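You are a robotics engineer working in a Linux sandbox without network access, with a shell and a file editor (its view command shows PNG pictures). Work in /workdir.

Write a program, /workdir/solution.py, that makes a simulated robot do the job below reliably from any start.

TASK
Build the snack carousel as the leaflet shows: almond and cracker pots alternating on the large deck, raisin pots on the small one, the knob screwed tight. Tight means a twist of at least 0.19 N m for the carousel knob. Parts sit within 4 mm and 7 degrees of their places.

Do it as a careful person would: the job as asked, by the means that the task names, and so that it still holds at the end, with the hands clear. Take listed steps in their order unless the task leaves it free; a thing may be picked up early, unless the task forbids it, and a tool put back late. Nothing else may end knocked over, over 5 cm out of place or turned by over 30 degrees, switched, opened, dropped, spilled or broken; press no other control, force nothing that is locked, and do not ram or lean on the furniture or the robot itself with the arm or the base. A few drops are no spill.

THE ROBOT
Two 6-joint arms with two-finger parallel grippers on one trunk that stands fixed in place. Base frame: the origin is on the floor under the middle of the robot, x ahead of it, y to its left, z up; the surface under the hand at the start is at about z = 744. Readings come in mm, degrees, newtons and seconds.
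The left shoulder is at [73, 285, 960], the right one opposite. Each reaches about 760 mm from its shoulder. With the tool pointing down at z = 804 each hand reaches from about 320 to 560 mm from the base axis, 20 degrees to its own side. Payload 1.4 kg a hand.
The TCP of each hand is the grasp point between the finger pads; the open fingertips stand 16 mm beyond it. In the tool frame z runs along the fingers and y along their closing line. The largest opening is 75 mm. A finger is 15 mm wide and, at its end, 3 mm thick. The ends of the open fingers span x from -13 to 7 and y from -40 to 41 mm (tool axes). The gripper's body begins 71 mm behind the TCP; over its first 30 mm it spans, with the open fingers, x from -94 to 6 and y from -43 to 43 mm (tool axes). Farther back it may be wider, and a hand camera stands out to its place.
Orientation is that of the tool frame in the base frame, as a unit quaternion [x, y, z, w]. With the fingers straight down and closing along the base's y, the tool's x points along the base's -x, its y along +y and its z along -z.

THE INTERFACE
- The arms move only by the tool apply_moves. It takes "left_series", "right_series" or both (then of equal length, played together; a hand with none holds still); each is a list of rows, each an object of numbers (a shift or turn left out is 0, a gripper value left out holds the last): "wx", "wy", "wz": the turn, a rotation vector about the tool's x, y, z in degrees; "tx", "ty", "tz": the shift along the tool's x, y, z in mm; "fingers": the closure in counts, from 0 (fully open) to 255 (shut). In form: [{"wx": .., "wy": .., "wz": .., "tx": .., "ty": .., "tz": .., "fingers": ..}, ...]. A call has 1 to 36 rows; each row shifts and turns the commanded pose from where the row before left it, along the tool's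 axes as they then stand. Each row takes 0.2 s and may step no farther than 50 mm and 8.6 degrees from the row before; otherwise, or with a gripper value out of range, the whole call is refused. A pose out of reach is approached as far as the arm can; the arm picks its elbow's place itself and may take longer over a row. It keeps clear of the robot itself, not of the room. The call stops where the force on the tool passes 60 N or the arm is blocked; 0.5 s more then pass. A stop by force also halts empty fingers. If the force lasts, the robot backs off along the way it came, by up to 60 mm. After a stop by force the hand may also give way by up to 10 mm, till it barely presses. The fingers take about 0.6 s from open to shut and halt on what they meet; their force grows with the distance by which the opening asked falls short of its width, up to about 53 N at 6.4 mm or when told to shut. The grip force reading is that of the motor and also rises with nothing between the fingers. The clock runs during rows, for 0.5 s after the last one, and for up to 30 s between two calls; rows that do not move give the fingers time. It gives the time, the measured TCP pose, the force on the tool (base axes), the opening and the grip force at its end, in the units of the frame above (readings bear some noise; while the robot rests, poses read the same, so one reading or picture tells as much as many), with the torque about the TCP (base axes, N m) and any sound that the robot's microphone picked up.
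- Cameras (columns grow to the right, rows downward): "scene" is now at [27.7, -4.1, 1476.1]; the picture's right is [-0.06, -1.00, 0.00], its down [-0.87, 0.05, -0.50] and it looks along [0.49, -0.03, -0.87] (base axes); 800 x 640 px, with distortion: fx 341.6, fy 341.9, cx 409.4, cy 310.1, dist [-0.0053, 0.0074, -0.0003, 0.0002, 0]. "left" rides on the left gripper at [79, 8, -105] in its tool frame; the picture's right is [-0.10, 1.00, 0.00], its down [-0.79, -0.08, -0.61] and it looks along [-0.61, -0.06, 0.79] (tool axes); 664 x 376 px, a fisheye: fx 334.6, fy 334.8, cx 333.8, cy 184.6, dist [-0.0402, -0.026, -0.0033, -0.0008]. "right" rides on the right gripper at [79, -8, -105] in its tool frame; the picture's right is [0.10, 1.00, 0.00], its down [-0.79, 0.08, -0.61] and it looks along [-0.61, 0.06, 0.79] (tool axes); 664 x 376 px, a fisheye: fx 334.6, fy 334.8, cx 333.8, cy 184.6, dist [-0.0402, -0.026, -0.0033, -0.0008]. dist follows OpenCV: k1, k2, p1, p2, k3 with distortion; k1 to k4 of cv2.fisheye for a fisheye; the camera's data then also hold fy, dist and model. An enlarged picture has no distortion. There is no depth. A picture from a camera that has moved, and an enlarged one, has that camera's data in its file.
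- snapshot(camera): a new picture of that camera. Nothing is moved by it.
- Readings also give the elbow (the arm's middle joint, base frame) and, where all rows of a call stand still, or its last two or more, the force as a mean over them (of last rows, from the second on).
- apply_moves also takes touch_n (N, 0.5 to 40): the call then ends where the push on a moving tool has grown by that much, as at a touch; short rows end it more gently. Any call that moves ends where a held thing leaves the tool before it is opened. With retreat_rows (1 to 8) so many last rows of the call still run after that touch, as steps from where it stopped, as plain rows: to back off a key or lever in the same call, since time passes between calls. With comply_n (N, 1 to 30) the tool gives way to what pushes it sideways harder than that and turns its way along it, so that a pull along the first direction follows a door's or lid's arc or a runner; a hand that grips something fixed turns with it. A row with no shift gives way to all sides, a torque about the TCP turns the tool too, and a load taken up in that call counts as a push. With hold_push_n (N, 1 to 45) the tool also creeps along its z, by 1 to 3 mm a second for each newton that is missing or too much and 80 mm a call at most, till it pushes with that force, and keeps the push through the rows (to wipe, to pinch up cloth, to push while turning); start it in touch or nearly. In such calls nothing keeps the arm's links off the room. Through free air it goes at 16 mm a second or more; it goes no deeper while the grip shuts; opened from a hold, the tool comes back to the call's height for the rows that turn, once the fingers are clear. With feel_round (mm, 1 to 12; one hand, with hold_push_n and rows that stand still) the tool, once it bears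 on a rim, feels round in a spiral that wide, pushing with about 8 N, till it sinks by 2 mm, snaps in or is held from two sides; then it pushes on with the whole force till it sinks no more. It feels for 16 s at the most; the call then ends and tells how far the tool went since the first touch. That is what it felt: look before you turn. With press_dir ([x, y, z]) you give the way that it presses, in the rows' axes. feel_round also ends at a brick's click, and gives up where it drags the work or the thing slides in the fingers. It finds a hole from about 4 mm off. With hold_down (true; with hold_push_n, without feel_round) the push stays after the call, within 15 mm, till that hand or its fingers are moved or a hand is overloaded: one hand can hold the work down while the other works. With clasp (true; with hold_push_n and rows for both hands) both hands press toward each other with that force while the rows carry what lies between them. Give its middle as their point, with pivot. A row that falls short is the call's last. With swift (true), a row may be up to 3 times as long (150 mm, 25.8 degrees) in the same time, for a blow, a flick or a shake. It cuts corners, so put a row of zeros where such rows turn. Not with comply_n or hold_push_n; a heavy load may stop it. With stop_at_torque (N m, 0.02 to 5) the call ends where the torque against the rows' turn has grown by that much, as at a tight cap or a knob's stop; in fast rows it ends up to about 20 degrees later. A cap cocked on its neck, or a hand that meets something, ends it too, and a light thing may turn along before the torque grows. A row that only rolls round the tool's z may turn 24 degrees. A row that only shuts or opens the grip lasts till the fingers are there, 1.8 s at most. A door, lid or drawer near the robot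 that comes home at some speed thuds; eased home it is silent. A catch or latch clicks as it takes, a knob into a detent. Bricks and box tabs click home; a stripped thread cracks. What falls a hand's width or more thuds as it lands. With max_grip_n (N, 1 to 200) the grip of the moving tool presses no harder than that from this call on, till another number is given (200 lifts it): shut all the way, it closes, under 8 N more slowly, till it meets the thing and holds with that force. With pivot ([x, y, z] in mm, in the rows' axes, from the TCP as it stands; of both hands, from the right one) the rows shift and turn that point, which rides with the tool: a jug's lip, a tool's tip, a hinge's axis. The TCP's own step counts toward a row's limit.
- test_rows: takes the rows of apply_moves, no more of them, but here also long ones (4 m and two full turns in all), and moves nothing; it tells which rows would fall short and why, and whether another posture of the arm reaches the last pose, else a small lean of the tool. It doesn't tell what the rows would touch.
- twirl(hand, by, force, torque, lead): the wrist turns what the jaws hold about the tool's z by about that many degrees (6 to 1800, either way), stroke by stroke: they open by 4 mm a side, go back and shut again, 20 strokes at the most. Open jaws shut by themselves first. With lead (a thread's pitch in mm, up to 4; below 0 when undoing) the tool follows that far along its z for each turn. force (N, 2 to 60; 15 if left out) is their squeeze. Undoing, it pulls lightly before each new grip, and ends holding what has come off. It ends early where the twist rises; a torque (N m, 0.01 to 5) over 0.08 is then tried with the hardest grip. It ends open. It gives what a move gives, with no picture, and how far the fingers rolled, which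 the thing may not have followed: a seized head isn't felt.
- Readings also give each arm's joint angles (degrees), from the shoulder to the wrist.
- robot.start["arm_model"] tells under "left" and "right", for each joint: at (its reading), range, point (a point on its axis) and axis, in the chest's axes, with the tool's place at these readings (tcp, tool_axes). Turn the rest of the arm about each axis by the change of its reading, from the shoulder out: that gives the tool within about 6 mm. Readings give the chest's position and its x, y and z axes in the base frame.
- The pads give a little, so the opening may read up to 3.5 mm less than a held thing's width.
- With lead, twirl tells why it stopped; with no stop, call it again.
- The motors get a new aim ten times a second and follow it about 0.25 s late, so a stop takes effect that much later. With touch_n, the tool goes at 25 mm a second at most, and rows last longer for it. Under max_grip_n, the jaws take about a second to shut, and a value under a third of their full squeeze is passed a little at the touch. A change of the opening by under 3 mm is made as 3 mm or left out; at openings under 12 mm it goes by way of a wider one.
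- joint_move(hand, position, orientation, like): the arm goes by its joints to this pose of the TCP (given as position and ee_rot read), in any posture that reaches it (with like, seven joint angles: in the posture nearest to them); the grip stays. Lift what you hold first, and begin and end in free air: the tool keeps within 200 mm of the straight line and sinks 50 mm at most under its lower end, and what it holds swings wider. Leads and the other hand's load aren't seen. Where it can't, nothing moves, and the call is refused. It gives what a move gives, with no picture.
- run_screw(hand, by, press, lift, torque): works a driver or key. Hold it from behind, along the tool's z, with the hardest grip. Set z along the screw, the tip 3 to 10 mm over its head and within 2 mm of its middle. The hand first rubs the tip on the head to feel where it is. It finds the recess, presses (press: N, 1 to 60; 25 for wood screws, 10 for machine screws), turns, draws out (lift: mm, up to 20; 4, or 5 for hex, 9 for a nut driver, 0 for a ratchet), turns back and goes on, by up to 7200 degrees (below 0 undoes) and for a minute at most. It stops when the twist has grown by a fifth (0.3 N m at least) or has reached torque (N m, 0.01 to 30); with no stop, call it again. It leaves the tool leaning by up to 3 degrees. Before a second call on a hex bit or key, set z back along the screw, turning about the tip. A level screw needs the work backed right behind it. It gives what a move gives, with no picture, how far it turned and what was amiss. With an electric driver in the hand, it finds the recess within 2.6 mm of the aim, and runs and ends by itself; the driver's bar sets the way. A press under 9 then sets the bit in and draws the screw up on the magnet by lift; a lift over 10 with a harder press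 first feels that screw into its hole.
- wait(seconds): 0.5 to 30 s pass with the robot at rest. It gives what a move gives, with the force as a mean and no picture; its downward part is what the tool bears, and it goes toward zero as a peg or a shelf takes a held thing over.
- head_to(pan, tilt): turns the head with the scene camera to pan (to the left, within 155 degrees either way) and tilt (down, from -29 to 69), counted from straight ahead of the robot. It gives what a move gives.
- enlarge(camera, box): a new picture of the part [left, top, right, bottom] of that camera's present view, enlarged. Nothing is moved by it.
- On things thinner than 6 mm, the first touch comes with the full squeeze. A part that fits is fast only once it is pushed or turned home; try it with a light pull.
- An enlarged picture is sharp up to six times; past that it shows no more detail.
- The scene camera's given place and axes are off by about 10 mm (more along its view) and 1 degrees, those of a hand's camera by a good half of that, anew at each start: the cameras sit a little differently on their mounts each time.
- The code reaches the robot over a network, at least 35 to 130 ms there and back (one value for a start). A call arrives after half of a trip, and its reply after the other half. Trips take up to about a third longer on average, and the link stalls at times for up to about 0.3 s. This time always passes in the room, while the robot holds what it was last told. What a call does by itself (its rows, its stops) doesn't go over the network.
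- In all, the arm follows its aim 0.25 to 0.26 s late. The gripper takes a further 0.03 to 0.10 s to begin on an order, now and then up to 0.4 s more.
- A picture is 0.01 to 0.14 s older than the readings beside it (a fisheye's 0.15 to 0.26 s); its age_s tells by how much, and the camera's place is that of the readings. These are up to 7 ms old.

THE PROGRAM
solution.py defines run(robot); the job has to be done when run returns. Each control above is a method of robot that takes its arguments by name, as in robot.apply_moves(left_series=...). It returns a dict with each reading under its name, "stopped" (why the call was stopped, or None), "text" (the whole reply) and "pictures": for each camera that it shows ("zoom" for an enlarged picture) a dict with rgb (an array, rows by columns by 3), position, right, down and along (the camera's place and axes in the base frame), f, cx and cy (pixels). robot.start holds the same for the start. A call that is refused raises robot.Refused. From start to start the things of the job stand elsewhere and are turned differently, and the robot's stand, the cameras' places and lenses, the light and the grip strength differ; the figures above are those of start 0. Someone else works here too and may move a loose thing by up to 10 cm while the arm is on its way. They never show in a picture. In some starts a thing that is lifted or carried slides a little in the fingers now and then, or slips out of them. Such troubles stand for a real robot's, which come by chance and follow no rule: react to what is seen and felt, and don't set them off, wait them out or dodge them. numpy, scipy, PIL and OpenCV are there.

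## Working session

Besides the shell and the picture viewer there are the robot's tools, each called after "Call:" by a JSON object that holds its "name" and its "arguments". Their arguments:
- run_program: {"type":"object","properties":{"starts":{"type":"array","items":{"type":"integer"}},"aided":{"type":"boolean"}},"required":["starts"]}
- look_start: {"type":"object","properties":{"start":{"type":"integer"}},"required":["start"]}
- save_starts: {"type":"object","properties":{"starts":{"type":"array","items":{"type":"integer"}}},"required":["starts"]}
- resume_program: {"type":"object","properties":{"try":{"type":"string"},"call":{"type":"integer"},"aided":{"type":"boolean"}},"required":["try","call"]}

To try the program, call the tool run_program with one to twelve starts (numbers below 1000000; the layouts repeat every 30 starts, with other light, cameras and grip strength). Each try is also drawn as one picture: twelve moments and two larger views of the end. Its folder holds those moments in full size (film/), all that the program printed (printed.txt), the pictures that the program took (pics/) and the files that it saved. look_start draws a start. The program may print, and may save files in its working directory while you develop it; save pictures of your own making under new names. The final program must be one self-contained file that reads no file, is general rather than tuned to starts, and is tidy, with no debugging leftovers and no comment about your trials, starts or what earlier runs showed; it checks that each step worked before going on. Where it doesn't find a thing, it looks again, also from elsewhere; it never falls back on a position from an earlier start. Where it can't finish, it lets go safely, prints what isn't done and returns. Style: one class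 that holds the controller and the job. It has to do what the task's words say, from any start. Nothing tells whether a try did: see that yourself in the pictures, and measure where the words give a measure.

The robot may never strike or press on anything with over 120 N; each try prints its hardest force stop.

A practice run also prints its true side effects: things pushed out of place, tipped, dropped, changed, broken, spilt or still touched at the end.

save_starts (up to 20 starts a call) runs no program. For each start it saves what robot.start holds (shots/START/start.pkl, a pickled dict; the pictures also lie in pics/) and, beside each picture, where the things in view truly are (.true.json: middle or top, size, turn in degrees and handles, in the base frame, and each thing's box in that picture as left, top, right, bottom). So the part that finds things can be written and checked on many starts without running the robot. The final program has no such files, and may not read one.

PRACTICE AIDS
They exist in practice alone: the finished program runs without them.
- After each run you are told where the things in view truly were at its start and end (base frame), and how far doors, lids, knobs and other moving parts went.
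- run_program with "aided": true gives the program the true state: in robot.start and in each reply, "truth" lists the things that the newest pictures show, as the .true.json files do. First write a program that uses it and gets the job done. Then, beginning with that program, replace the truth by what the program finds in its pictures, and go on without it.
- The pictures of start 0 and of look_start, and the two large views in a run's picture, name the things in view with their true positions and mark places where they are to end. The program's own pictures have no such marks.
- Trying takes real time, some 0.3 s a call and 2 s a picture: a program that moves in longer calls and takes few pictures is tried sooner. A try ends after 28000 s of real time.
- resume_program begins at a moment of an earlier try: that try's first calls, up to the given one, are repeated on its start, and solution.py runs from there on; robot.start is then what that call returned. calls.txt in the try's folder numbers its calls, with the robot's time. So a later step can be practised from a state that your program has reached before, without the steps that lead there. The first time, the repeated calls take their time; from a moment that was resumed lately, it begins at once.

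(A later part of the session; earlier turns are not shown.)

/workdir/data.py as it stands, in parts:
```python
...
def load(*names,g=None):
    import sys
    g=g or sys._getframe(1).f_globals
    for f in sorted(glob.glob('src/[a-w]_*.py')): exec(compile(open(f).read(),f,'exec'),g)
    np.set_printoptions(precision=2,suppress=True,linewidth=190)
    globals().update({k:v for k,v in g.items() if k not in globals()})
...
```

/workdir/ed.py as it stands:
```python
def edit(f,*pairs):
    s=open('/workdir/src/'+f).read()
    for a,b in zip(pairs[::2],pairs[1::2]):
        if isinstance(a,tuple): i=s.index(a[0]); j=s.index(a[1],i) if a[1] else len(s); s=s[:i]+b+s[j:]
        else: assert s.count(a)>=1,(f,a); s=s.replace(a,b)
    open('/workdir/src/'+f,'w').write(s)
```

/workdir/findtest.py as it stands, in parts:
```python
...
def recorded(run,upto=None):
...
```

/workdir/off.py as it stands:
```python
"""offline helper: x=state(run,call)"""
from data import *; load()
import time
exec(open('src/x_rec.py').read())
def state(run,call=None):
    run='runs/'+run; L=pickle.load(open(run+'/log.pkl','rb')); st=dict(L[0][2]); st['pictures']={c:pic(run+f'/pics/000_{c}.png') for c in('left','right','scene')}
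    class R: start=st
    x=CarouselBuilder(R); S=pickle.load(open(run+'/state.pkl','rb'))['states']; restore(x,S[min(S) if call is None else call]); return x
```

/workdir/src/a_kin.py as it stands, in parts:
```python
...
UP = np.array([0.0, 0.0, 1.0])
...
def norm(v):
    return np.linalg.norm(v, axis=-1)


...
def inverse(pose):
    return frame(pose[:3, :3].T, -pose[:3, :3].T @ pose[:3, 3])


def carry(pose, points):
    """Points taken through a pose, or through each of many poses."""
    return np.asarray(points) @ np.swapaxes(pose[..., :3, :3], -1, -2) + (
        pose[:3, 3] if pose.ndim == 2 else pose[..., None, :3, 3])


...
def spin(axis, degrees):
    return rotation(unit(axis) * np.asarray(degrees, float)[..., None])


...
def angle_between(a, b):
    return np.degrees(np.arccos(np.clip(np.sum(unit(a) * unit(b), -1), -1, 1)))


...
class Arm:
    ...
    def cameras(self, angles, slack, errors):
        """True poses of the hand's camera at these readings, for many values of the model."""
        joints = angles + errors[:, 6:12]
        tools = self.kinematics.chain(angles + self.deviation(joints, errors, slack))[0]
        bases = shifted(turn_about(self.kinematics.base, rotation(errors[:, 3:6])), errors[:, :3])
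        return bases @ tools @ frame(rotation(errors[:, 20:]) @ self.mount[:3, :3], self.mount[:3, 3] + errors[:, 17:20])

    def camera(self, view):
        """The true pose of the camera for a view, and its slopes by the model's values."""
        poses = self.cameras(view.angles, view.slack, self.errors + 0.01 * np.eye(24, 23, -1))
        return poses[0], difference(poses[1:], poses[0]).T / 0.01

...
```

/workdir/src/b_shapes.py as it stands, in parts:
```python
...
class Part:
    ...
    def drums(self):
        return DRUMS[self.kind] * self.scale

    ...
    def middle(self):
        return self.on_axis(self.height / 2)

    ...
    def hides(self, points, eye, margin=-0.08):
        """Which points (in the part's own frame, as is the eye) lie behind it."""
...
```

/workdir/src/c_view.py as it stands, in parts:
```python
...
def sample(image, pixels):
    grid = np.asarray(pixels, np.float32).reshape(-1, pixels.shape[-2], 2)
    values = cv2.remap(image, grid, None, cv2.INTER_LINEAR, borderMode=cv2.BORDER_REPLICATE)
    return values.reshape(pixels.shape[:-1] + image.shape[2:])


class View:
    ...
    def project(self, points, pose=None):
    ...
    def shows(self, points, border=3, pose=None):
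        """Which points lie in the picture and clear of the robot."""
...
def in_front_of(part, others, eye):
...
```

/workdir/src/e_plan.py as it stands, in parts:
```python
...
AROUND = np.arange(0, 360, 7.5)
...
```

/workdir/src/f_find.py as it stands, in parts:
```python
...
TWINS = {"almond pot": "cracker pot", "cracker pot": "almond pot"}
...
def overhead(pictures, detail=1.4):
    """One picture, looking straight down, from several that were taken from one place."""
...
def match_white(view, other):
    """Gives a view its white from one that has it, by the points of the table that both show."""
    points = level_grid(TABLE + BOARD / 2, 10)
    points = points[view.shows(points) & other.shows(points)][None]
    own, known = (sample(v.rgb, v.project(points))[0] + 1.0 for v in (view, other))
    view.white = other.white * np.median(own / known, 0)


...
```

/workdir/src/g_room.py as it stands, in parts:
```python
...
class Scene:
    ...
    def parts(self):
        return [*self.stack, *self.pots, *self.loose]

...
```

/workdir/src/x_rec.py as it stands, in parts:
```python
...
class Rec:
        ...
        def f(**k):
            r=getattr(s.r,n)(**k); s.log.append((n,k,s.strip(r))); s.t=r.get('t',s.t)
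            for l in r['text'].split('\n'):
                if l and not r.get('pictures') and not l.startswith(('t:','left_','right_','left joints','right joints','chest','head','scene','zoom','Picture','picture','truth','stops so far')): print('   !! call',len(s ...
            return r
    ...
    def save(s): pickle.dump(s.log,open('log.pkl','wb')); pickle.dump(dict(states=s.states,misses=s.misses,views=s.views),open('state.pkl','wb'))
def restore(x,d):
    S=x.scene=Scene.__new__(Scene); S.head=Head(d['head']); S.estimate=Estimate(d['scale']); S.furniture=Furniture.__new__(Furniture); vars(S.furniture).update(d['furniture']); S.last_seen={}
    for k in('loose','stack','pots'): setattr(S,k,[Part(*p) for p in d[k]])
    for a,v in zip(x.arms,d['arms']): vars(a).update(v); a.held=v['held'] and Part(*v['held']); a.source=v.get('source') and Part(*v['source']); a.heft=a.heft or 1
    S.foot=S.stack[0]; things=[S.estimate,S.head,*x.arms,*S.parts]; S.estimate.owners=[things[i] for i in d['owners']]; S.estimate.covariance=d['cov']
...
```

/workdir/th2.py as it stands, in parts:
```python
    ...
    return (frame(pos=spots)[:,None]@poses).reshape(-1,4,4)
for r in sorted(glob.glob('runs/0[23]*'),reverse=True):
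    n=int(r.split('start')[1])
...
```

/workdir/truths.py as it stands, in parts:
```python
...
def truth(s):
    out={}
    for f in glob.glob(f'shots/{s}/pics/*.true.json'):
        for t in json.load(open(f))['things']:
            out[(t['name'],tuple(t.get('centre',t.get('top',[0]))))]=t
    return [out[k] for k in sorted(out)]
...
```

View /workdir/runs/038_start230/film.png

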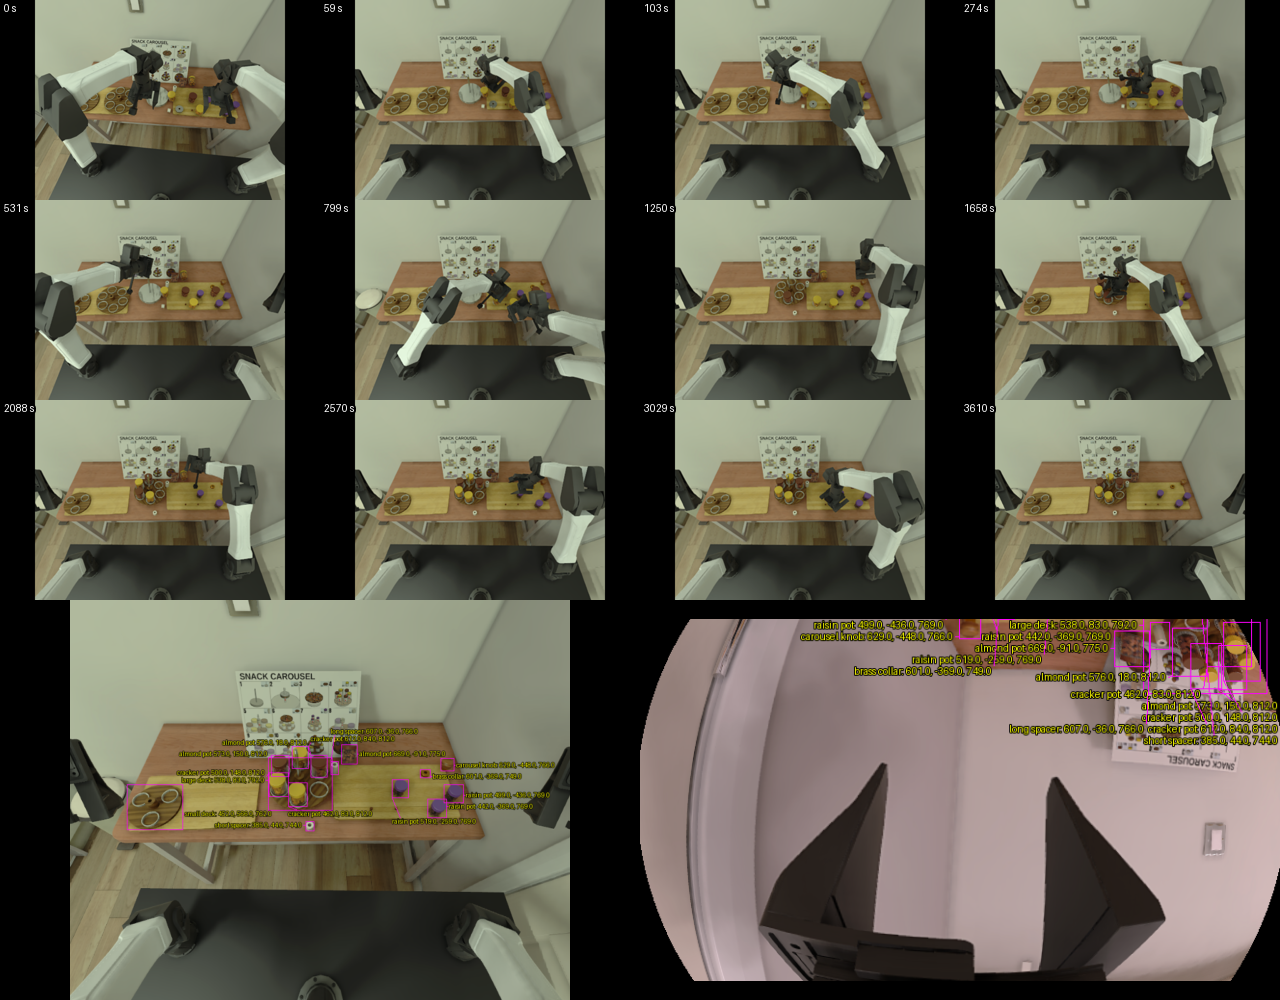

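```bash
cd /workdir && grep -v "^ *$" runs/038_start230/printed.txt | grep -v "   see\|peck\|slide\|hold \|sits\|   turn\|find cracker pot $\|lifted\|route gap" | cut -c1-200 | sed -n '30,$p' | uniq -c | head -70; cat src/f_find.py
```

```text
      1 STEP bearing 0 call 116 t 274.2
      1   closed 51.5/51.4 [ 0.1 -0.7 -0.3]
      1 STEP large deck 0 call 236 t 585.1
      1   closed 51.0/51.6 [-0.8 -0.5 -2.1]
      1   closed 24.2/25.8 [ 0.9 -0.5 -0. ]
      1   closed 32.0/32.3 [ 0.3  0.8 -0.7]
      1 STEP pot 0 call 371 t 922.4
      1   closed 50.7/51.7 [ 0.8 -0.4 -1.2]
      1 STEP pot 0 call 456 t 1176.0
      1   closed 51.2/51.7 [-1.4 -0.2 -0.8]
      1 STEP pot 0 call 541 t 1425.7
      1   closed 51.0/51.7 [-0.9 -1.7 -0.8]
      1 STEP pot 0 call 627 t 1658.0
      1   closed 51.2/51.7 [ 0.  -0.1  0.2]
      1 STEP pot 0 call 712 t 1904.3
      1   closed 51.0/51.7 [-0.6  0.  -1.4]
      1   closed 51.0/51.7 [ 0.8  0.6 -1. ]
      1 STEP pot 0 call 822 t 2184.7
      1 Trouble (pot): no cracker pot is in sight
      1 STEP pot 1 call 880 t 2334.7
      1 Trouble (pot): no cracker pot is in sight
      1 STEP pot 2 call 939 t 2513.5
      1 Trouble (pot): no cracker pot is in sight
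      1 STEP pot 3 call 997 t 2690.3
      1 Trouble (pot): no cracker pot is in sight
      1 STEP pot 4 call 1056 t 2866.0
      1 Trouble (pot): no cracker pot is in sight
      1 STEP pot 5 call 1115 t 3043.4
      1 Trouble (pot): no cracker pot is in sight
      1 STEP pot 6 call 1174 t 3222.6
      1 Trouble (pot): no cracker pot is in sight
      1 STEP pot 7 call 1232 t 3396.8
      1 Trouble (pot): no cracker pot is in sight
      1 Not done: put on the pot, put on the long spacer, put on the small deck, put on the pot, put on the pot, put on the pot, put on the short spacer, put on the collar, put on the knob, screw the knob tig
      1 END t 3610.2 real 7292 cpu 3812
# ----------------------------------------------------------------- finding

AREA = np.array([[220, -740], [840, 700]], float)  # The part of the table that is searched.
BOARD = 9.0
# Colours against white: log brightness, and red - green and green - blue as shares of the sum; then their spreads.
WHITE = (-0.1, 0.01, 0.01), (0.35, 0.03, 0.035)
BRASS = (-0.85, 0.12, 0.33), (0.4, 0.07, 0.1)
WALNUT = (-0.8, 0.16, 0.15), (0.35, 0.08, 0.1)
COLOURS = {  # Of a part's first drum, and of its last if that differs.
    "almond pot": [((-1.0, 0.22, 0.14), (0.35, 0.09, 0.1)), ((-1.0, 0.18, 0.15), (0.4, 0.07, 0.08))],
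    "cracker pot": [((-0.3, 0.04, 0.29), (0.35, 0.055, 0.09)), ((-0.8, 0.14, 0.23), (0.45, 0.07, 0.1))],
    "raisin pot": [((-0.6, 0.11, -0.18), (0.4, 0.06, 0.08)), ((-1.35, 0.11, 0.08), (0.4, 0.06, 0.08))],
    "bearing": [((-0.4, 0.01, 0.01), (0.35, 0.035, 0.04)), BRASS],
    "knob": [WALNUT, BRASS], "collar": [BRASS], "large deck": [WALNUT], "small deck": [WALNUT],
    "foot": [WHITE], "long spacer": [WHITE], "short spacer": [WHITE],
}
TWINS = {"almond pot": "cracker pot", "cracker pot": "almond pot"}
POT_RESTS = {0: 0, 17: 0.03, 42: 0.08, 67: 0.08, 90: 0.04, 180: 0.15}
RESTS = {**dict.fromkeys(POTS, POT_RESTS), "knob": {0: 0, 68: 0.08, 180: 0}, "bearing": {0: 0, 17: 0.04},
         "collar": {0: 0, 22: 0.04, 34: 0.04}, "long spacer": {0: 0, 28: 0.08, 90: 0.02}, "short spacer": {0: 0, 28: 0.05, 90: 0.02}}


def overhead(pictures, detail=1.4):
    """One picture, looking straight down, from several that were taken from one place."""
    tiles = [View(picture) for picture in pictures]
    eye = tiles[0].eye
    rows, columns = ((AREA[1] - AREA[0]) * detail).astype(int)
    cy, cx = (AREA[1] - eye[:2]) * detail
    view = View(dict(rgb=np.zeros((rows, columns, 3), np.float32), position=eye, right=[0, -1, 0], down=[-1, 0, 0],
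                     along=-UP, f=(eye[2] - TABLE) * detail, cx=cx, cy=cy))
    corners = np.float32([[0.3, 0.2], [0.7, 0.2], [0.3, 0.8], [0.7, 0.8]] * view.size)
    view.blocked[:] = 1
    for tile in tiles:
        warp = cv2.getPerspectiveTransform(np.float32(tile.project(view.at_height(corners, TABLE))), corners)
        rgb, blocked = (cv2.warpPerspective(image, warp, view.size, borderValue=255) for image in (tile.rgb, tile.blocked))
        shown = blocked == 0
        shared = shown & (view.blocked == 0)
        gain = view.rgb[shared].mean(0, float) / rgb[shared].mean(0) if shared.any() else 1
        view.rgb[shown], view.blocked[shown] = gain * rgb[shown], 0
    view.blocked = cv2.dilate(view.blocked, np.ones((9, 9)))
    middle = view.rgb[::2, np.abs(AREA[1, 1] - np.arange(columns) / detail) < 250].reshape(-1, 3)
    view.white = np.median(middle[middle[:, 2] >= np.percentile(middle[:, 2], 95)], 0)
    return view


def level_grid(height, step=4):
    """Points all over the searched area at one height."""
    return np.mgrid[AREA[0, 0]:AREA[1, 0]:step, AREA[0, 1]:AREA[1, 1]:step, height:height + 1].T[0]


def match_white(view, other):
    """Gives a view its white from one that has it, by the points of the table that both show."""
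    points = level_grid(TABLE + BOARD / 2, 10)
    points = points[view.shows(points) & other.shows(points)][None]
    own, known = (sample(v.rgb, v.project(points))[0] + 1.0 for v in (view, other))
    view.white = other.white * np.median(own / known, 0)


def likeness(view, colour):
    """For every other pixel, how likely it has this colour rather than one that is common in the picture."""
    if not hasattr(view, "shades"):
        rgb = cv2.GaussianBlur(np.float32(view.rgb), (0, 0), 1.2)[::2, ::2] / np.float32(view.white) + 0.02
        total = rgb.sum(2)
        view.shades = np.dstack([np.log(total / 3), -np.diff(rgb) / total[..., None]])
        cell = np.array([0.08, 0.015, 0.02])
        bins = tuple(np.clip((view.shades - [-3, -0.3, -0.4]) / cell, 0, 63).astype(int).transpose(2, 0, 1))
        counts = np.zeros((64, 64, 64))
        np.add.at(counts, tuple(index[view.blocked[::2, ::2] == 0][::2] for index in bins), 1)
        view.commonness = (ndimage.gaussian_filter(counts, (2.5, 1, 1)) / counts.sum() / cell.prod()).astype(np.float32)[bins]
    middle, spread = np.array(colour, np.float32)
    density = 80 * np.exp(-0.5 * np.square(view.shades - middle) @ spread ** -2)
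    return density / (density + view.commonness + 6)


def models_of(kind, scales, levels, upright=False):
    """The part in every way that it may rest at these heights, each with a handicap for how seldom it does so."""
    models = []
    for (tilt, handicap), scale in itertools.product({0: 0}.items() if upright else RESTS.get(kind, {0: 0}).items(), scales):
        flat = tilt % 180 == 0
        turns = np.arange(0, 360 / (len(DRUMS[kind]) - 2), 5) if kind in DECKS else [0] if flat else np.arange(0, 360, 30 if tilt > 60 else 45)
        for turn, level in itertools.product(turns, levels[:1] if tilt % 90 else levels):
            part = Part(kind, frame(spin(UP, turn) @ spin([0, 1, 0], tilt)), scale)
            models.append((part.at(shifted(part.pose, (level - part.lowest) * UP)), handicap))
    return models


class Finder:
    """Looks for parts in several views, the first from overhead: colours tell where to try, edges decide."""

    def __init__(self, views, known, chance, level=None):
        self.views, self.known, self.chance, self.level = views, list(known), chance, level
        self.bases = []  # Known parts that others may lie on.
        self.grains = {view: cv2.GaussianBlur(view.grain, (0, 0), 2.1)[::2, ::2].copy() for view in views}
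        self.likeness = lru_cache(3 * len(views) + 1)(likeness)

    def like(self, view, colour, pixels):
        return sample(self.likeness(view, colour), pixels / 2)

    def seeds(self, models):
        """Places at which the colour or the round top of the part's first drum stands out, the best first."""
        model, above = models[0][0], self.views[0]
        points = np.stack([level_grid(height) for height in {8 * round(part.core[2] / 8) for part, _ in models}])
        votes, voters = np.zeros((2, *points.shape[:-1]))
        for view in self.views[::-1]:
            free = np.ones(view.blocked.shape, np.float32)
            for part in set(self.known) - set(self.bases):
                for corners in part.rims():
                    cv2.fillConvexPoly(free, cv2.convexHull(view.project(corners).astype(np.int32)), 0)
            pixels = view.project(points)
            weights = view.shows(points) * sample(cv2.erode(free, np.ones((7, 7))), pixels)
            votes += weights * self.like(view, COLOURS[model.kind][0], pixels)
            voters += weights
        near, wide = (ndimage.gaussian_filter(votes / (voters + 0.5), np.array([0, k, k]) * model.radius / 4) for k in (0.45, 1.2))
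        radius = model.radius * above.focal[0] / (above.eye[2] - model.core[2])
        offsets = np.mgrid[-int(radius) - 4:radius + 4, -int(radius) - 4:radius + 4].T
        circle = np.abs(norm(offsets) - radius) < 2.5
        roundness = sum(cv2.filter2D(above.grain[..., i], -1, doubled(unit(offsets))[..., i] * circle / circle.sum()) for i in (0, 1))
        merit = near - wide + weights * np.sqrt(near) * sample(cv2.dilate(roundness, np.ones((7, 7))), pixels)
        chance = self.chance(points)
        merit = np.where(chance > 0, merit * chance, -1)
        while merit.max() > -1:
            seed = points.reshape(-1, 3)[merit.argmax()]
            yield seed
            merit[norm(np.cross(points - seed, unit(seed - above.eye))) < np.clip(1.3 * model.radius, 20, 60)] = -1

    def rate(self, part, views, shifts=np.zeros((1, 3))):
        """How well edges and colours agree with the part at each of these shifts."""
        total, weight = np.zeros(len(shifts)), 0.3
        for view in views:
            edges = Edges.of(view, part, 0, self.known, 5)
            if len(edges.points) < 6:
                continue
            moves = np.tensordot(shifts, edges.flow, (1, 1))
            pixels = edges.pixels + moves
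            grain = sample(self.grains[view], pixels / 2) if len(shifts) > 1 else sample(view.grain, pixels)
            agreement = np.average(np.einsum("spk,pk->sp", grain, doubled(edges.normals)), 1, edges.trust)
            drums = part.drums[edges.drums]
            cores = carry(part.pose, np.column_stack([drums[:, :2], drums[:, 2:4].mean(1)]))
            inner = view.project(0.75 * edges.points + 0.25 * cores) + moves
            first, last = (self.like(view, COLOURS[part.kind][i], inner) for i in (0, -1))
            colour = np.average(np.where(edges.drums < len(part.drums) - 1, first, last), 1, np.sqrt(edges.trust))
            total += edges.share_in_view * (agreement + 0.5 * colour)
            weight += edges.share_in_view
        return total / weight

    def fits_in(self, part, shifts=0):
        """How readily the part is believed to be there, and at that height."""
        chance = np.minimum(self.chance(part.top + shifts), self.chance(part.on_axis(0) + shifts)) > 0
        return chance * (1 - 0.2 * (abs(self.level(part.middle + shifts) - part.lowest) > 5)
                         if self.level and abs((part.tilt + 45) % 90 - 45) < 5 else 1)

    def best_near(self, seed, models):
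        """The rating and the best fit of any of these models whose first drum lies near the seed."""
        above = self.views[0]
        around = seed + np.mgrid[-20:21:20, -20:21:20, -20:21:20].reshape(3, -1).T
        views = [above, *sorted(self.views[1:], key=lambda view: -view.shows(around).mean() / norm(view.eye - seed))[:4]]
        shifts = np.mgrid[-42:43:3, -42:43:3, :1].reshape(3, -1).T
        shifts = shifts[norm(shifts) < models[0][0].radius + 3]
        tried, fits = [], []
        for model, handicap in models:
            part = model.at(shifted(model.pose, above.at_height(above.project(seed), model.core[2]) - model.core))
            ratings = self.rate(part, views, shifts) * self.fits_in(part, shifts)
            tried.append((ratings.max() - handicap, part.at(shifted(part.pose, shifts[ratings.argmax()])), handicap))
        for _, part, handicap in sorted(tried, key=lambda entry: -entry[0])[:12]:
            if len(fits) >= 4 and max(rating for rating, _ in fits) > 0.72:
                break
            for spread in [[8, 8, 3, 10, 10, 10]] * 2 if handicap else [[8, 8, 1, 0, 0, 10]]:
                part = fit_part(part, views, spread, (5, 3, 2, 2), self.known)
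            whole = np.all(self.chance(0.8 * np.vstack(list(part.rims())) + 0.2 * part.middle) > 0)
            rating = self.rate(part, views)[0]
            mistaken = part.kind in TWINS and self.rate(Part(TWINS[part.kind], part.pose, part.scale), views)[0] > rating
            fits.append((rating * self.fits_in(part) * (whole and not mistaken) - handicap, part))
        return max(fits, key=lambda entry: entry[0])

    def find(self, models, count, sure, least, spare_seeds=9):
        """Up to so many parts that look like one of the models, with their ratings."""
        found, fits = {}, []

        def accept(bar):
            for rating, part in sorted(fits, key=lambda entry: -entry[0]):
                apart = all(other.distance(part.middle) > 0.3 * min(part.radius, part.height) for other in self.known)
                if rating > bar and apart and len(found) < count:
                    found[part] = rating
                    self.known.append(part)

        for seed in itertools.islice(self.seeds(models), count + spare_seeds):
            fits.append(self.best_near(seed, models))
            accept(sure)
            if len(found) == count:
                break
        accept(least)
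        print('  find', models[0][0].kind, ' '.join('%.2f/%d%s' % (r, p.tilt, '*' * (p in found)) for r, p in fits if r > 0.5))  #D
        return found
```

```bash
cd /workdir && ls runs/038_start230/pics | grep png | sort -n | head -40 | tr '\n' ' '; python3 - <<'E'
from PIL import Image
import glob,os
fs=sorted(glob.glob('/workdir/runs/038_start230/pics/*_zoom.png'),key=lambda f:int(os.path.basename(f).split('_')[0]))
a=Image.open(fs[1]); b=Image.open(fs[-2]); print(a.size)
W=Image.new('RGB',(1300,650))
w,h=a.size
for i,im in enumerate((a,b)): W.paste(im.crop((w*.35,0,w*.95,w*.6)).resize((650,650),Image.LANCZOS),(650*i,0))
W.save('/workdir/m.png')
E
```

```text
000_left.png 000_right.png 000_scene.png 006_zoom.png 007_zoom.png 008_zoom.png 012_left.png 016_left.png 020_left.png 023_left.png 027_left.png 030_left.png 034_left.png 040_right.png 043_right.png 047_right.png 050_right.png 054_right.png 058_right.png 061_right.png 065_right.png 069_right.png 072_right.png 076_right.png 080_right.png 083_right.png 087_right.png 090_right.png 094_right.png 097_right.png 101_right.png 104_right.png 107_right.png 111_right.png 114_right.png 117_right.png 121_right.png 124_right.png 128_right.png 131_right.png (800, 640)
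```

View /workdir/m.png

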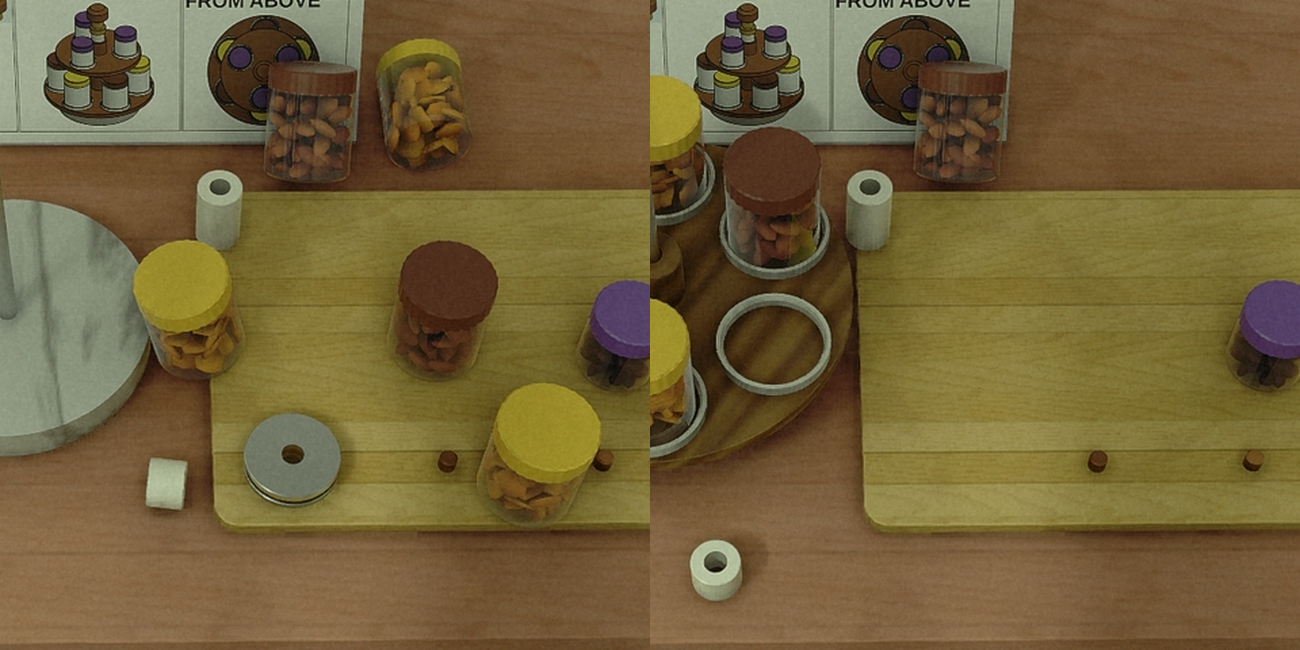

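```bash
cd /workdir && cat findtest.py | cut -c1-240; cat data.py | cut -c1-200; sed -n 1,175p src/c_view.py; ls ft | head -50 | tr '\n' ' '
```

```text
"""findtest.py RUN... : replays the survey of recorded runs"""
import sys,time; from data import *; load()
def recorded(run,upto=None):
    L=pickle.load(open(run+'/log.pkl','rb')); F=pics(run)[3:]; st=dict(L[0][2]); st['pictures']={c:pic(run+f'/pics/000_{c}.png') for c in('left','right','scene')}
    class R: start=st
    x=CarouselBuilder(R); V={'scene':[],'left':[],'right':[]}; i=0
    for n,(name,k,r) in list(enumerate(L))[1:upto]:
        for a in x.arms:
            if a.side+'_position' in r: a.read(r)
        if r['pictures']:
            c=k['camera']; p=pic(F[i]); i+=1
            if c!='scene': a=getattr(x,c); p=View(p,a); p.pose=a.camera(p)[0]; p.block_fingers(); p.n=n
            V[c].append(p)
    return x,V
def compare(S,s):
    T=truth(s%30); out=[]
    P=[(p,min([t for t in T if KIND.get(t['name'],t['name'])==p.kind] or T,key=lambda t:norm(np.array(t['centre'])-p.middle))) for p in S.loose]
    A=np.array([p.middle for p,t in P]); B=np.array([t['centre'] for p,t in P]); w=np.ones(len(A))
    for _ in range(6):
        a,b=np.average(A,0,w),np.average(B,0,w); R=Rotation.align_vectors(A-a,B-b,w)[0]; D=A-a-R.apply(B-b); w=1/(1+norm(D)**2/4)**2
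    return 'med %.1f '%np.median(norm(D))+' '.join('%s%s/%d(%d)'%(p.kind,d.round(),p.tilt,t['tilt']) for (p,t),d in zip(P,D) if norm(d)>3 or min(abs(p.tilt-t['tilt']),abs(180-p.tilt-t['tilt']))>5)+' missing %s'%S.missing()
if __name__=='__main__':
  for run in [r for a in sys.argv[1:] for r in sorted(glob.glob('runs/'+a))]:
    end=min(pickle.load(open(run+'/state.pkl','rb'))['states'] or [10**6]); x,V=recorded(run,end+1); t=time.time(); W=dict(V)
    x.call=lambda*a,**k:0; x.clear_view=x.look_again=lambda:0; x.overhead_view=lambda:overhead(V['scene'][:3]); x.tour=lambda arm,*a,**k:W.pop(arm.side,[])
    x.survey(0,57); s=int(run.split('start')[1])
    print(run,'%.0fs scale %.4f (%.4f)'%(time.time()-t,x.scene.scale,true_scale(truth(s%30))),compare(x.scene,s))
    for a in x.arms: print(a.errors)
import json,glob,os,numpy as np,pickle
from PIL import Image
from truths import truth
def pic(f):
    p=json.load(open(f[:-4]+'.json')); p['rgb']=np.array(Image.open(f).convert('RGB')); p['file']=f; return p
def pics(run): return sorted(glob.glob(run+'/pics/*.png'),key=lambda f:(int(os.path.basename(f).split('_')[0]),f))
RUNS={int(r.split('start')[1]):r for r in glob.glob('runs/00[678]_start*')}
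def tile(ims,cols,name='m.png'):
    h=max(i.shape[0] for i in ims); w=max(i.shape[1] for i in ims); rows=(len(ims)+cols-1)//cols
    W=np.zeros((rows*h,cols*w,3),np.uint8)
    for k,i in enumerate(ims): W[k//cols*h:k//cols*h+i.shape[0],k%cols*w:k%cols*w+i.shape[1]]=i if i.ndim==3 else i[...,None]
    Image.fromarray(W).save(name)
import cv2
def load(*names,g=None):
    import sys
    g=g or sys._getframe(1).f_globals
    for f in sorted(glob.glob('src/[a-w]_*.py')): exec(compile(open(f).read(),f,'exec'),g)
    np.set_printoptions(precision=2,suppress=True,linewidth=190)
    globals().update({k:v for k,v in g.items() if k not in globals()})
KIND={'thrust bearing':'bearing','brass collar':'collar','carousel knob':'knob','marble foot':'foot'}
def true_scale(T):
    a=[(t['size'][0],{'large deck':202,'small deck':156}[t['name']]) for t in T if t['name'] in('large deck','small deck')]
    return sum(x for x,_ in a)/sum(y for _,y in a)
def true_parts(T,s,upright=True):
    out=[]
    for t in T:
        k=KIND.get(t['name'],t['name'])
        if k not in DRUMS or (upright and t['tilt']>1): continue
        p=Part.around(k,np.array(t['centre']),UP,s); p.pose[:3,:3]=spin(UP,t['yaw']+90); p.t=t; out.append(p)
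    return out
def draw(v,parts,k=1,im=None,col=(0,255,255)):
    if im is None: im=cv2.resize(v.rgb,None,fx=k,fy=k,interpolation=cv2.INTER_CUBIC)
    for p in parts:
        e=Edges.of(v,p,2,parts)
        for u in e.pixels: cv2.circle(im,tuple(np.round(((u+0.5)*k-0.5)*16).astype(int)),12,col,-1,cv2.LINE_AA,4)
    return im

def replay(s):
    """arms and views of a recorded survey run"""
    F=pics(RUNS[s]); L=pickle.load(open(RUNS[s]+'/log.pkl','rb')); st=dict(L[0][2]); st['pictures']={c:pic(RUNS[s]+f'/pics/000_{c}.png') for c in('left','right')}
    A={h:Arm(h,st) for h in('left','right')}; V=[]; i=3
    for n,k,r in L[1:]:
        for h in A:
            if h+'_position' in r: A[h].read(r)
        if r['pictures']:
            v=View(pic(F[i]),A.get(k['camera'])); v.name=k['camera']; V.append(v); i+=1
    return A,V
# ---------------------------------------------------------------- pictures


def sample(image, pixels):
    grid = np.asarray(pixels, np.float32).reshape(-1, pixels.shape[-2], 2)
    values = cv2.remap(image, grid, None, cv2.INTER_LINEAR, borderMode=cv2.BORDER_REPLICATE)
    return values.reshape(pixels.shape[:-1] + image.shape[2:])


class View:
    """A picture with its camera."""

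    def __init__(self, picture, carrier=None):
        self.rgb, self.carrier = picture["rgb"], carrier
        if isinstance(carrier, Arm):
            self.angles, self.slack, self.opening = carrier.angles, carrier.slack, carrier.width
        axes = np.stack([picture["right"], picture["down"], picture["along"]], 1)
        self.pose = frame(Rotation.from_matrix(axes).as_matrix(), picture["position"])
        self.focal = np.array([picture["f"], picture.get("fy", picture["f"])], float)
        self.middle = np.array([picture["cx"], picture["cy"]], float)
        self.fisheye = picture.get("model") == "fisheye"
        self.dist = np.array(picture.get("dist", np.zeros(5)), float)
        self.size = np.array(self.rgb.shape[1::-1])
        self.blocked = np.zeros(self.rgb.shape[:2], np.uint8)

    @property
    def eye(self):
        return self.pose[:3, 3]

    @cached_property
    def tones(self):
        """Brightness and two colour differences, the latter stressed so that shadows count less."""
        smooth = cv2.GaussianBlur(self.rgb.astype(np.float32), (0, 0), 0.8)
        return smooth @ np.array([[1 / 3, 1, 0.4], [1 / 3, -1, 0.4], [1 / 3, 0, -0.8]], np.float32)

    @cached_property
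    def grain(self):
        """Edge strength (0 to 1) times the cosine and sine of twice the edge normal's direction."""
        grain = np.zeros((*self.blocked.shape, 2), np.float32)
        for tone in self.tones.transpose(2, 0, 1):
            dx, dy = (cv2.Sobel(tone, cv2.CV_32F, i, 1 - i, scale=1 / 8) for i in (1, 0))
            grain[..., 0] += dx * dx - dy * dy
            grain[..., 1] += 2 * dx * dy
        grain = cv2.GaussianBlur(grain, (0, 0), 1.2)
        grain /= (np.hypot(grain[..., 0], grain[..., 1]) + (0.03 * (self.tones[..., 0] + 25)) ** 2)[..., None]
        return grain

    def project(self, points, pose=None):
        pose = self.pose if pose is None else pose
        local = (np.asarray(points, float) - pose[:3, 3]) @ pose[:3, :3]
        k = self.dist
        if self.fisheye:
            radius = np.maximum(np.hypot(local[..., 0], local[..., 1]), 1e-9)
            t = np.minimum(np.arctan2(radius, local[..., 2]), 1.3)
            flat = local[..., :2] * (t * np.polyval([*k[::-1], 1], t * t) / radius)[..., None]
        else:
            flat = local[..., :2] / np.maximum(local[..., 2:], 1.0)
            if k.any():
                r2 = np.sum(flat ** 2, -1, keepdims=True)
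                flat = flat * (1 + k[0] * r2 + k[1] * r2 ** 2 + 2 * (flat @ k[[3, 2]])[..., None]) + r2 * k[[3, 2]]
        return flat * self.focal + self.middle

    def rays(self, pixels):
        flat = (np.asarray(pixels, float) - self.middle) / self.focal
        if self.fisheye:
            bent = t = np.maximum(norm(flat), 1e-9)
            for _ in range(8):
                t = bent / np.polyval([*self.dist[::-1], 1], np.minimum(t * t, 1.7))
            flat = flat * (np.tan(np.minimum(t, 1.4)) / bent)[..., None]
        return unit(np.concatenate([flat, np.ones_like(flat[..., :1])], -1)) @ self.pose[:3, :3].T

    def at_height(self, pixels, z):
        rays = self.rays(pixels)
        return self.eye + rays * (z - self.eye[2]) / rays[..., 2:]

    def pixels_per_mm(self, point):
        return self.focal[0] / norm(point - self.eye)

    def shows(self, points, border=3, pose=None):
        """Which points lie in the picture and clear of the robot."""
        pixels = self.project(points, pose)
        inside = np.all((pixels >= border) & (pixels < self.size - 1 - border), -1)
        if self.fisheye:
            inside &= norm(pixels - self.middle) < 0.9 * self.focal[0]
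        index = np.clip(np.round(pixels), 0, self.size - 1).astype(int)
        return inside & (self.blocked[index[..., 1], index[..., 0]] == 0)

    def block_fingers(self):
        self.blocked[:] = 0
        finger = np.vstack([FINGER_OUTLINE, (8, 25, -58), (-10, 25, -80), (-70, 0, -56)]) + [0, self.opening / 2, 0]
        body = np.array([(8, 62, -56), (8, -62, -56), (8, -62, -90), (8, 62, -90)], float)
        for corners in (finger, finger * [1, -1, 1], body):
            border = np.linspace(corners, np.roll(corners, -1, 0), 6, axis=1).reshape(-1, 3)
            border = [np.round(self.project(border, self.carrier.lens)).astype(np.int32)]
            cv2.fillPoly(self.blocked, border, 1)
            cv2.polylines(self.blocked, border, True, 1, int(5 + self.focal[0] / 200))

    def block_balls(self, middles, radii):
        for pixel, size in zip(self.project(middles), radii * self.pixels_per_mm(middles)):
            if norm(pixel - self.middle) < 2 * self.size[0]:
                cv2.circle(self.blocked, pixel.round().astype(int).tolist(), int(size), 1, -1)


class Edges:
    """Points of an outline in one view, each paired with the nearest edge in the picture."""

    def __init__(self, view, points, tangents, trust, reach):
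        self.view, self.points, self.trust = view, points, trust
        self.pixels = view.project(points)
        self.flow = (view.project(points[:, None] + 0.1 * np.eye(3)) - self.pixels[:, None]) / 0.1
        along = unit(np.einsum("pi,pij->pj", tangents, self.flow))
        self.normals = along[:, ::-1] * [1, -1]
        self.tolerance = 0.6 * reach
        self.offsets, contrast = self.search(along, reach) if reach and len(points) else np.zeros((2, len(points)))
        self.weights = trust * np.clip(contrast / 0.05 - 0.2, 0, 1)

    @classmethod
    def of(cls, view, part, reach, others=(), spacing=4):
        local, tangents, tags = part.outline(view.eye, max(1.2, spacing / view.pixels_per_mm(part.middle)))
        points, trust = carry(part.pose, local), edge_trust(part.kind, tags)
        seen = view.shows(points) & (trust > 0)
        for other in in_front_of(part, others, view.eye) if seen.any() else ():
            back = inverse(other.pose)
            seen &= ~other.hides(carry(back, points), carry(back, view.eye), 0.8)
        edges = cls(view, points[seen], tangents[seen] @ part.pose[:3, :3].T, trust[seen], reach)
        edges.drums, edges.share_in_view = tags[seen, 0], trust[seen].sum() / max(trust.sum(), 1e-9)
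        return edges

    def search(self, along, reach):
        steps = np.arange(-np.ceil(reach) - 2, np.ceil(reach) + 2.1, 0.5)
        line = self.pixels[:, None] + steps[:, None] * self.normals[:, None]
        profile = sum(sample(self.view.tones, line + k * along[:, None]) for k in (-1.5, 0, 1.5)) / 3
        slope = norm(profile[:, 3:] - profile[:, :-3]) / 1.5
        steps = (steps[3:] + steps[:-3]) / 2
        contrast = slope / (profile[:, :, 0].mean(1, keepdims=True) + 25)
        peak = (slope[:, 1:-1] >= slope[:, :-2]) & (slope[:, 1:-1] > slope[:, 2:])
        merit = (contrast / (contrast + 0.08) * np.exp(-0.5 * (steps / reach) ** 2))[:, 1:-1] * peak
        row, best = np.arange(len(line)), merit.argmax(1) + 1
        before, here, after = (slope[row, best + k] for k in (-1, 0, 1))
        fine = np.clip(0.5 * (after - before) / np.maximum(2 * here - before - after, 1e-6), -1, 1)
        return steps[best] + 0.5 * fine, contrast[row, best] * peak.any(1)

    def slopes(self, about):
        """How far each point moves toward its edge as the outline shifts, turns and grows (percent) about a point."""
        push, lever = np.einsum("pij,pj->pi", self.flow, self.normals), self.points - about
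        return np.column_stack([push, np.radians(np.cross(lever, push)), np.sum(lever * push, 1) / 100])

    def equations(self, slopes, step):
        """Normal equations for the step onto the edges, with outliers held down."""
        misses = (self.offsets - slopes @ step) / self.tolerance
        weighted = slopes.T * self.weights / (1 + misses ** 2) ** 2 / max(self.tolerance, 1) ** 2
        return weighted @ slopes, weighted @ self.offsets

    @property
    def met(self):
        return np.sum(self.weights * np.exp(-0.5 * (self.offsets / self.tolerance) ** 2))


def support(found):
    """The share of these outlines that lies on an edge."""
    return sum(edges.met for edges in found) / (sum(edges.trust.sum() for edges in found) + 4)


def edge_trust(kind, tags):
    """Glass, bright metal and the creases of plain parts show poor edges."""
    drum, edge, crease = tags.T
    trust = np.where(crease & (edge < BORE_TOP), 0.4, 1.0)
    if kind in POTS:
        trust[drum == 1] *= 0.2
    elif kind == "bearing":
        trust = np.where((drum == 0) & np.isin(edge, (TOP, BORE_TOP)), 1.0, 0.5 * (drum < 2))
    elif kind == "knob":
        trust[crease == 1] = 0.15
    elif kind in DECKS:
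        trust[(drum > 1) & (crease == 1)] = 0
020_start36.txt 020_start43.txt 020_start46.txt 020_start57.txt 021_start60.txt 021_start66.txt 021_start70.txt 021_start76.txt 021_start80.txt 021_start83.txt 021_start86.txt 
```

```bash
cd /workdir && export OMP_NUM_THREADS=1 OPENBLAS_NUM_THREADS=1 && python3 - <<'E'
from ed import edit
edit('c_view.py',
'''        seen = view.shows(points) & (trust > 0)
        for other in in_front_of(part, others, view.eye) if seen.any() else ():
            back = inverse(other.pose)
            seen &= ~other.hides(carry(back, points), carry(back, view.eye), 0.8)
''','''        seen = view.shows_of(part, points, others) & (trust > 0)
''',
'''    def block_fingers(self):''','''    def shows_of(self, part, points, others):
        """Which of these points on a part are shown, and not hidden by the other parts."""
        seen = self.shows(points)
        for other in in_front_of(part, others, self.eye) if seen.any() else ():
            back = inverse(other.pose)
            seen &= ~other.hides(carry(back, points), carry(back, self.eye), 0.8)
        return seen

    def block_fingers(self):''')
edit('f_find.py','''def models_of(''','''def lid_yellowness(pot, views, others):
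    """How yellow, rather than brown, the top and the flank of a pot's lid are where they face the cameras."""
    _, _, bottom, top, radius, _, _ = pot.drums[0]
    outward = spin(UP, AROUND)[:, 0]
    points = carry(pot.pose, np.vstack([radius * outward + (bottom + top) / 2 * UP, 0.6 * radius * outward + top * UP]))
    normals = np.vstack([outward, 0 * outward + UP]) @ pot.pose[:3, :3].T
    values = []
    for view in views:
        seen = view.shows_of(pot, points, others) & (angle_between(normals, view.eye - points) < 65)
        rgb = sample(view.rgb, view.project(points))[seen] / view.white + 0.02
        values += [*rgb @ [-1, 2, -1] / rgb.sum(1)]
    return np.median(values or [0])


def models_of(''')
E
cat > ty.py <<'E'
import sys; from findtest import *
from off import state,restore
runs=[r for r in sorted(glob.glob('runs/0[23]*'),reverse=True) if os.path.exists(r+'/state.pkl')][int(sys.argv[1])::2]
for run in runs:
  try:
    st=pickle.load(open(run+'/state.pkl','rb'))['states']
    if not st or min(st)<30: continue
    x,V=recorded(run,min(st)+1); restore(x,st[min(st)]); S=x.scene; o=overhead(V['scene'][:3]); o.pose=S.head.pose; views=V['right']
    for v in views: v.pose=v.carrier.camera(v)[0]; match_white(v,o)
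    T=truth(int(run.split('start')[1])%30); out={'almond pot':[],'cracker pot':[]}
    for p in S.loose:
        if p.kind in TWINS:
            t=min([t for t in T if t['name'] in TWINS],key=lambda t:norm((np.array(t['centre'])-p.middle)[:2]))
            near=sorted(views,key=lambda v:-v.shows(p.middle[None]).mean()/norm(v.eye-p.middle))[:4]
            out[t['name']].append('%5.2f/%5.2f(%5.2f)%s'%(lid_yellowness(p,[o]+near,S.parts),lid_yellowness(p,[o],S.parts),lid_yellowness(p.flipped,[o]+near,[q for q in S.parts if q is not p]),' !'[t['name']!=p.kind]))
    print(run[5:].ljust(12),*out['almond pot'],'|',*out['cracker pot'],flush=True)
  except Exception as e: print(run,repr(e))
E
(timeout 500 python3 ty.py 0 > mk/ty0.txt 2>&1 & timeout 500 python3 ty.py 1 > mk/ty1.txt 2>&1; wait); cat mk/ty0.txt mk/ty1.txt | sort -r | head -14; python3 - <<'E'
import re,numpy as np
A=[];C=[]
for l in open('/workdir/mk/ty0.txt').readlines()+open('/workdir/mk/ty1.txt').readlines():
    if '|' in l:
        for G,s in zip((A,C),l[12:].split('|')): G+=[list(map(float,m)) for m in re.findall(r'(-?\d\.\d\d)/ ?(-?\d\.\d\d)\( ?(-?\d\.\d\d)',s)]
for G in A,C: print(len(G)); print(np.percentile(G,[0,2,50,98,100],axis=0).T)
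E
```

```text
038_start239 -0.07/-0.11(-0.06)  -0.10/-0.11( 0.03)  -0.09/-0.11( 0.06)  |  0.20/ 0.19(-0.16)   0.20/ 0.19( 0.08)   0.19/ 0.19( 0.07) 
038_start234 -0.05/-0.05( 0.05)  -0.05/-0.05(-0.05)  -0.05/-0.05(-0.02)  |  0.26/ 0.27(-0.06)   0.26/ 0.26( 0.06)   0.25/ 0.26( 0.06) 
038_start230 -0.14/-0.14( 0.10)  -0.11/-0.12( 0.06)  |  0.20/ 0.20( 0.08)   0.19/ 0.18( 0.06)   0.19/ 0.20(-0.03)!
038_start220 -0.01/-0.01( 0.08)  -0.01/-0.01( 0.05)   0.00/ 0.00( 0.04)  |  0.28/ 0.28( 0.07)   0.28/ 0.29( 0.10)   0.28/ 0.28( 0.09) 
033_start70  -0.14/-0.11( 0.11)  -0.15/-0.13( 0.12)  -0.13/-0.10( 0.08)  |  0.21/ 0.21( 0.09)   0.21/ 0.22( 0.11)   0.20/ 0.21( 0.11) 
033_start201 -0.09/-0.13( 0.06)  -0.07/-0.12( 0.01)  -0.17/-0.13( 0.00)  |  0.15/ 0.17( 0.03)   0.15/ 0.17( 0.03)   0.16/ 0.17( 0.09) 
033_start199 -0.05/-0.05( 0.11)  -0.03/-0.05( 0.12)  -0.02/-0.07(-0.01)  |  0.15/ 0.15( 0.09)   0.14/ 0.15( 0.11)   0.15/ 0.15( 0.11) 
033_start164  0.03/-0.01( 0.09)   0.04/ 0.00( 0.09)   0.03/ 0.01( 0.09)  |  0.21/ 0.24( 0.04)   0.22/ 0.25( 0.06)   0.21/ 0.24( 0.08) 
033_start163 -0.15/-0.23( 0.05)  -0.18/-0.22( 0.04)  -0.14/-0.20(-0.04)  |  0.20/ 0.19( 0.04)   0.20/ 0.19( 0.04)   0.19/ 0.19( 0.05) 
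033_start160 -0.08/-0.09( 0.03)  -0.08/-0.09( 0.05)  -0.08/-0.08(-0.00)  |  0.16/ 0.17( 0.04)   0.16/ 0.17( 0.05)   0.16/ 0.18( 0.05) 
033_start155  0.00/ 0.01( 0.10)   0.05/ 0.05( 0.04)  -0.01/ 0.01( 0.07)  |  0.24/ 0.22( 0.08)   0.24/ 0.21( 0.09)   0.24/ 0.22( 0.11) 
033_start142 -0.01/-0.01(-0.02)  -0.03/-0.02( 0.05)  -0.01/-0.01( 0.02)  |  0.25/ 0.28( 0.06)   0.25/ 0.29( 0.08)   0.22/ 0.27( 0.07) 
031_start40  -0.10/-0.13( 0.09)  -0.11/-0.15( 0.16)  -0.08/-0.11( 0.09)  |  0.19/ 0.19( 0.11)   0.19/ 0.19( 0.08)   0.19/ 0.19( 0.09) 
031_start171  0.03/ 0.01( 0.09)   0.04/ 0.02( 0.02)  -0.01/-0.01( 0.02)  |  0.28/ 0.25( 0.01)   0.28/ 0.25( 0.01)   0.28/ 0.26( 0.09) 
165
[[-0.18   -0.15   -0.06    0.04    0.16  ]
 [-0.23   -0.17   -0.07    0.03    0.16  ]
 [-0.06   -0.0572  0.05    0.1472  0.17  ]]
168
[[ 0.14    0.15    0.22    0.37    0.38  ]
 [ 0.14    0.1434  0.22    0.34    0.35  ]
 [-0.16   -0.0498  0.06    0.1266  0.14  ]]
```

```bash
cd /workdir && export OMP_NUM_THREADS=1 OPENBLAS_NUM_THREADS=1 && cat mk/ty0.txt mk/ty1.txt | awk -F'|' '$1 ~ / 0\.(0[5-9]|1[0-9])\//' ; grep -hv "|" mk/ty0.txt mk/ty1.txt | head; python3 - <<'E'
from ed import edit
edit('f_find.py','''        rgb = sample(view.rgb, view.project(points))[seen] / view.white + 0.02
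        values += [*rgb @ [-1, 2, -1] / rgb.sum(1)]
''','''        rgb = sample(view.rgb, view.project(points))[seen] / view.white
        values += [*np.degrees(np.arctan2(rgb @ [0, 1.73, -1.73], rgb @ [2, -1, -1])) / 100]
''')
E
(timeout 500 python3 ty.py 0 > mk/ty0.txt 2>&1 & timeout 500 python3 ty.py 1 > mk/ty1.txt 2>&1; wait); python3 - <<'E'
import re,numpy as np
A=[];C=[]
for l in open('/workdir/mk/ty0.txt').readlines()+open('/workdir/mk/ty1.txt').readlines():
    if '|' in l:
        for G,s in zip((A,C),l[12:].split('|')): G+=[list(map(float,m)) for m in re.findall(r'(-?\d\.\d\d)/ ?(-?\d\.\d\d)\( ?(-?\d\.\d\d)',s)]
for G in A,C: print(len(G)); print(np.percentile(G,[0,2,50,98,100],axis=0).T)
E
```

```text
020_start46   0.16/ 0.16( 0.17)  -0.04/-0.05( 0.13)  -0.07/-0.07( 0.13)  |  0.29/ 0.30( 0.11)   0.30/ 0.31( 0.09)   0.29/ 0.31( 0.10) 
033_start155  0.00/ 0.01( 0.10)   0.05/ 0.05( 0.04)  -0.01/ 0.01( 0.07)  |  0.24/ 0.22( 0.08)   0.24/ 0.21( 0.09)   0.24/ 0.22( 0.11) 
029_start148  0.03/ 0.03( 0.13)   0.05/ 0.04( 0.14)  -0.01/-0.01( 0.08)  |  0.29/ 0.34( 0.10)   0.30/ 0.33( 0.13)   0.30/ 0.35( 0.14) 
165
[[0.12   0.1328 0.23   0.34   0.5   ]
 [0.09   0.1028 0.22   0.32   0.54  ]
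 [0.2    0.2228 0.37   0.45   0.49  ]]
168
[[0.45   0.4634 0.53   0.59   0.6   ]
 [0.45   0.46   0.53   0.59   0.6   ]
 [0.09   0.2336 0.38   0.47   0.5   ]]
```

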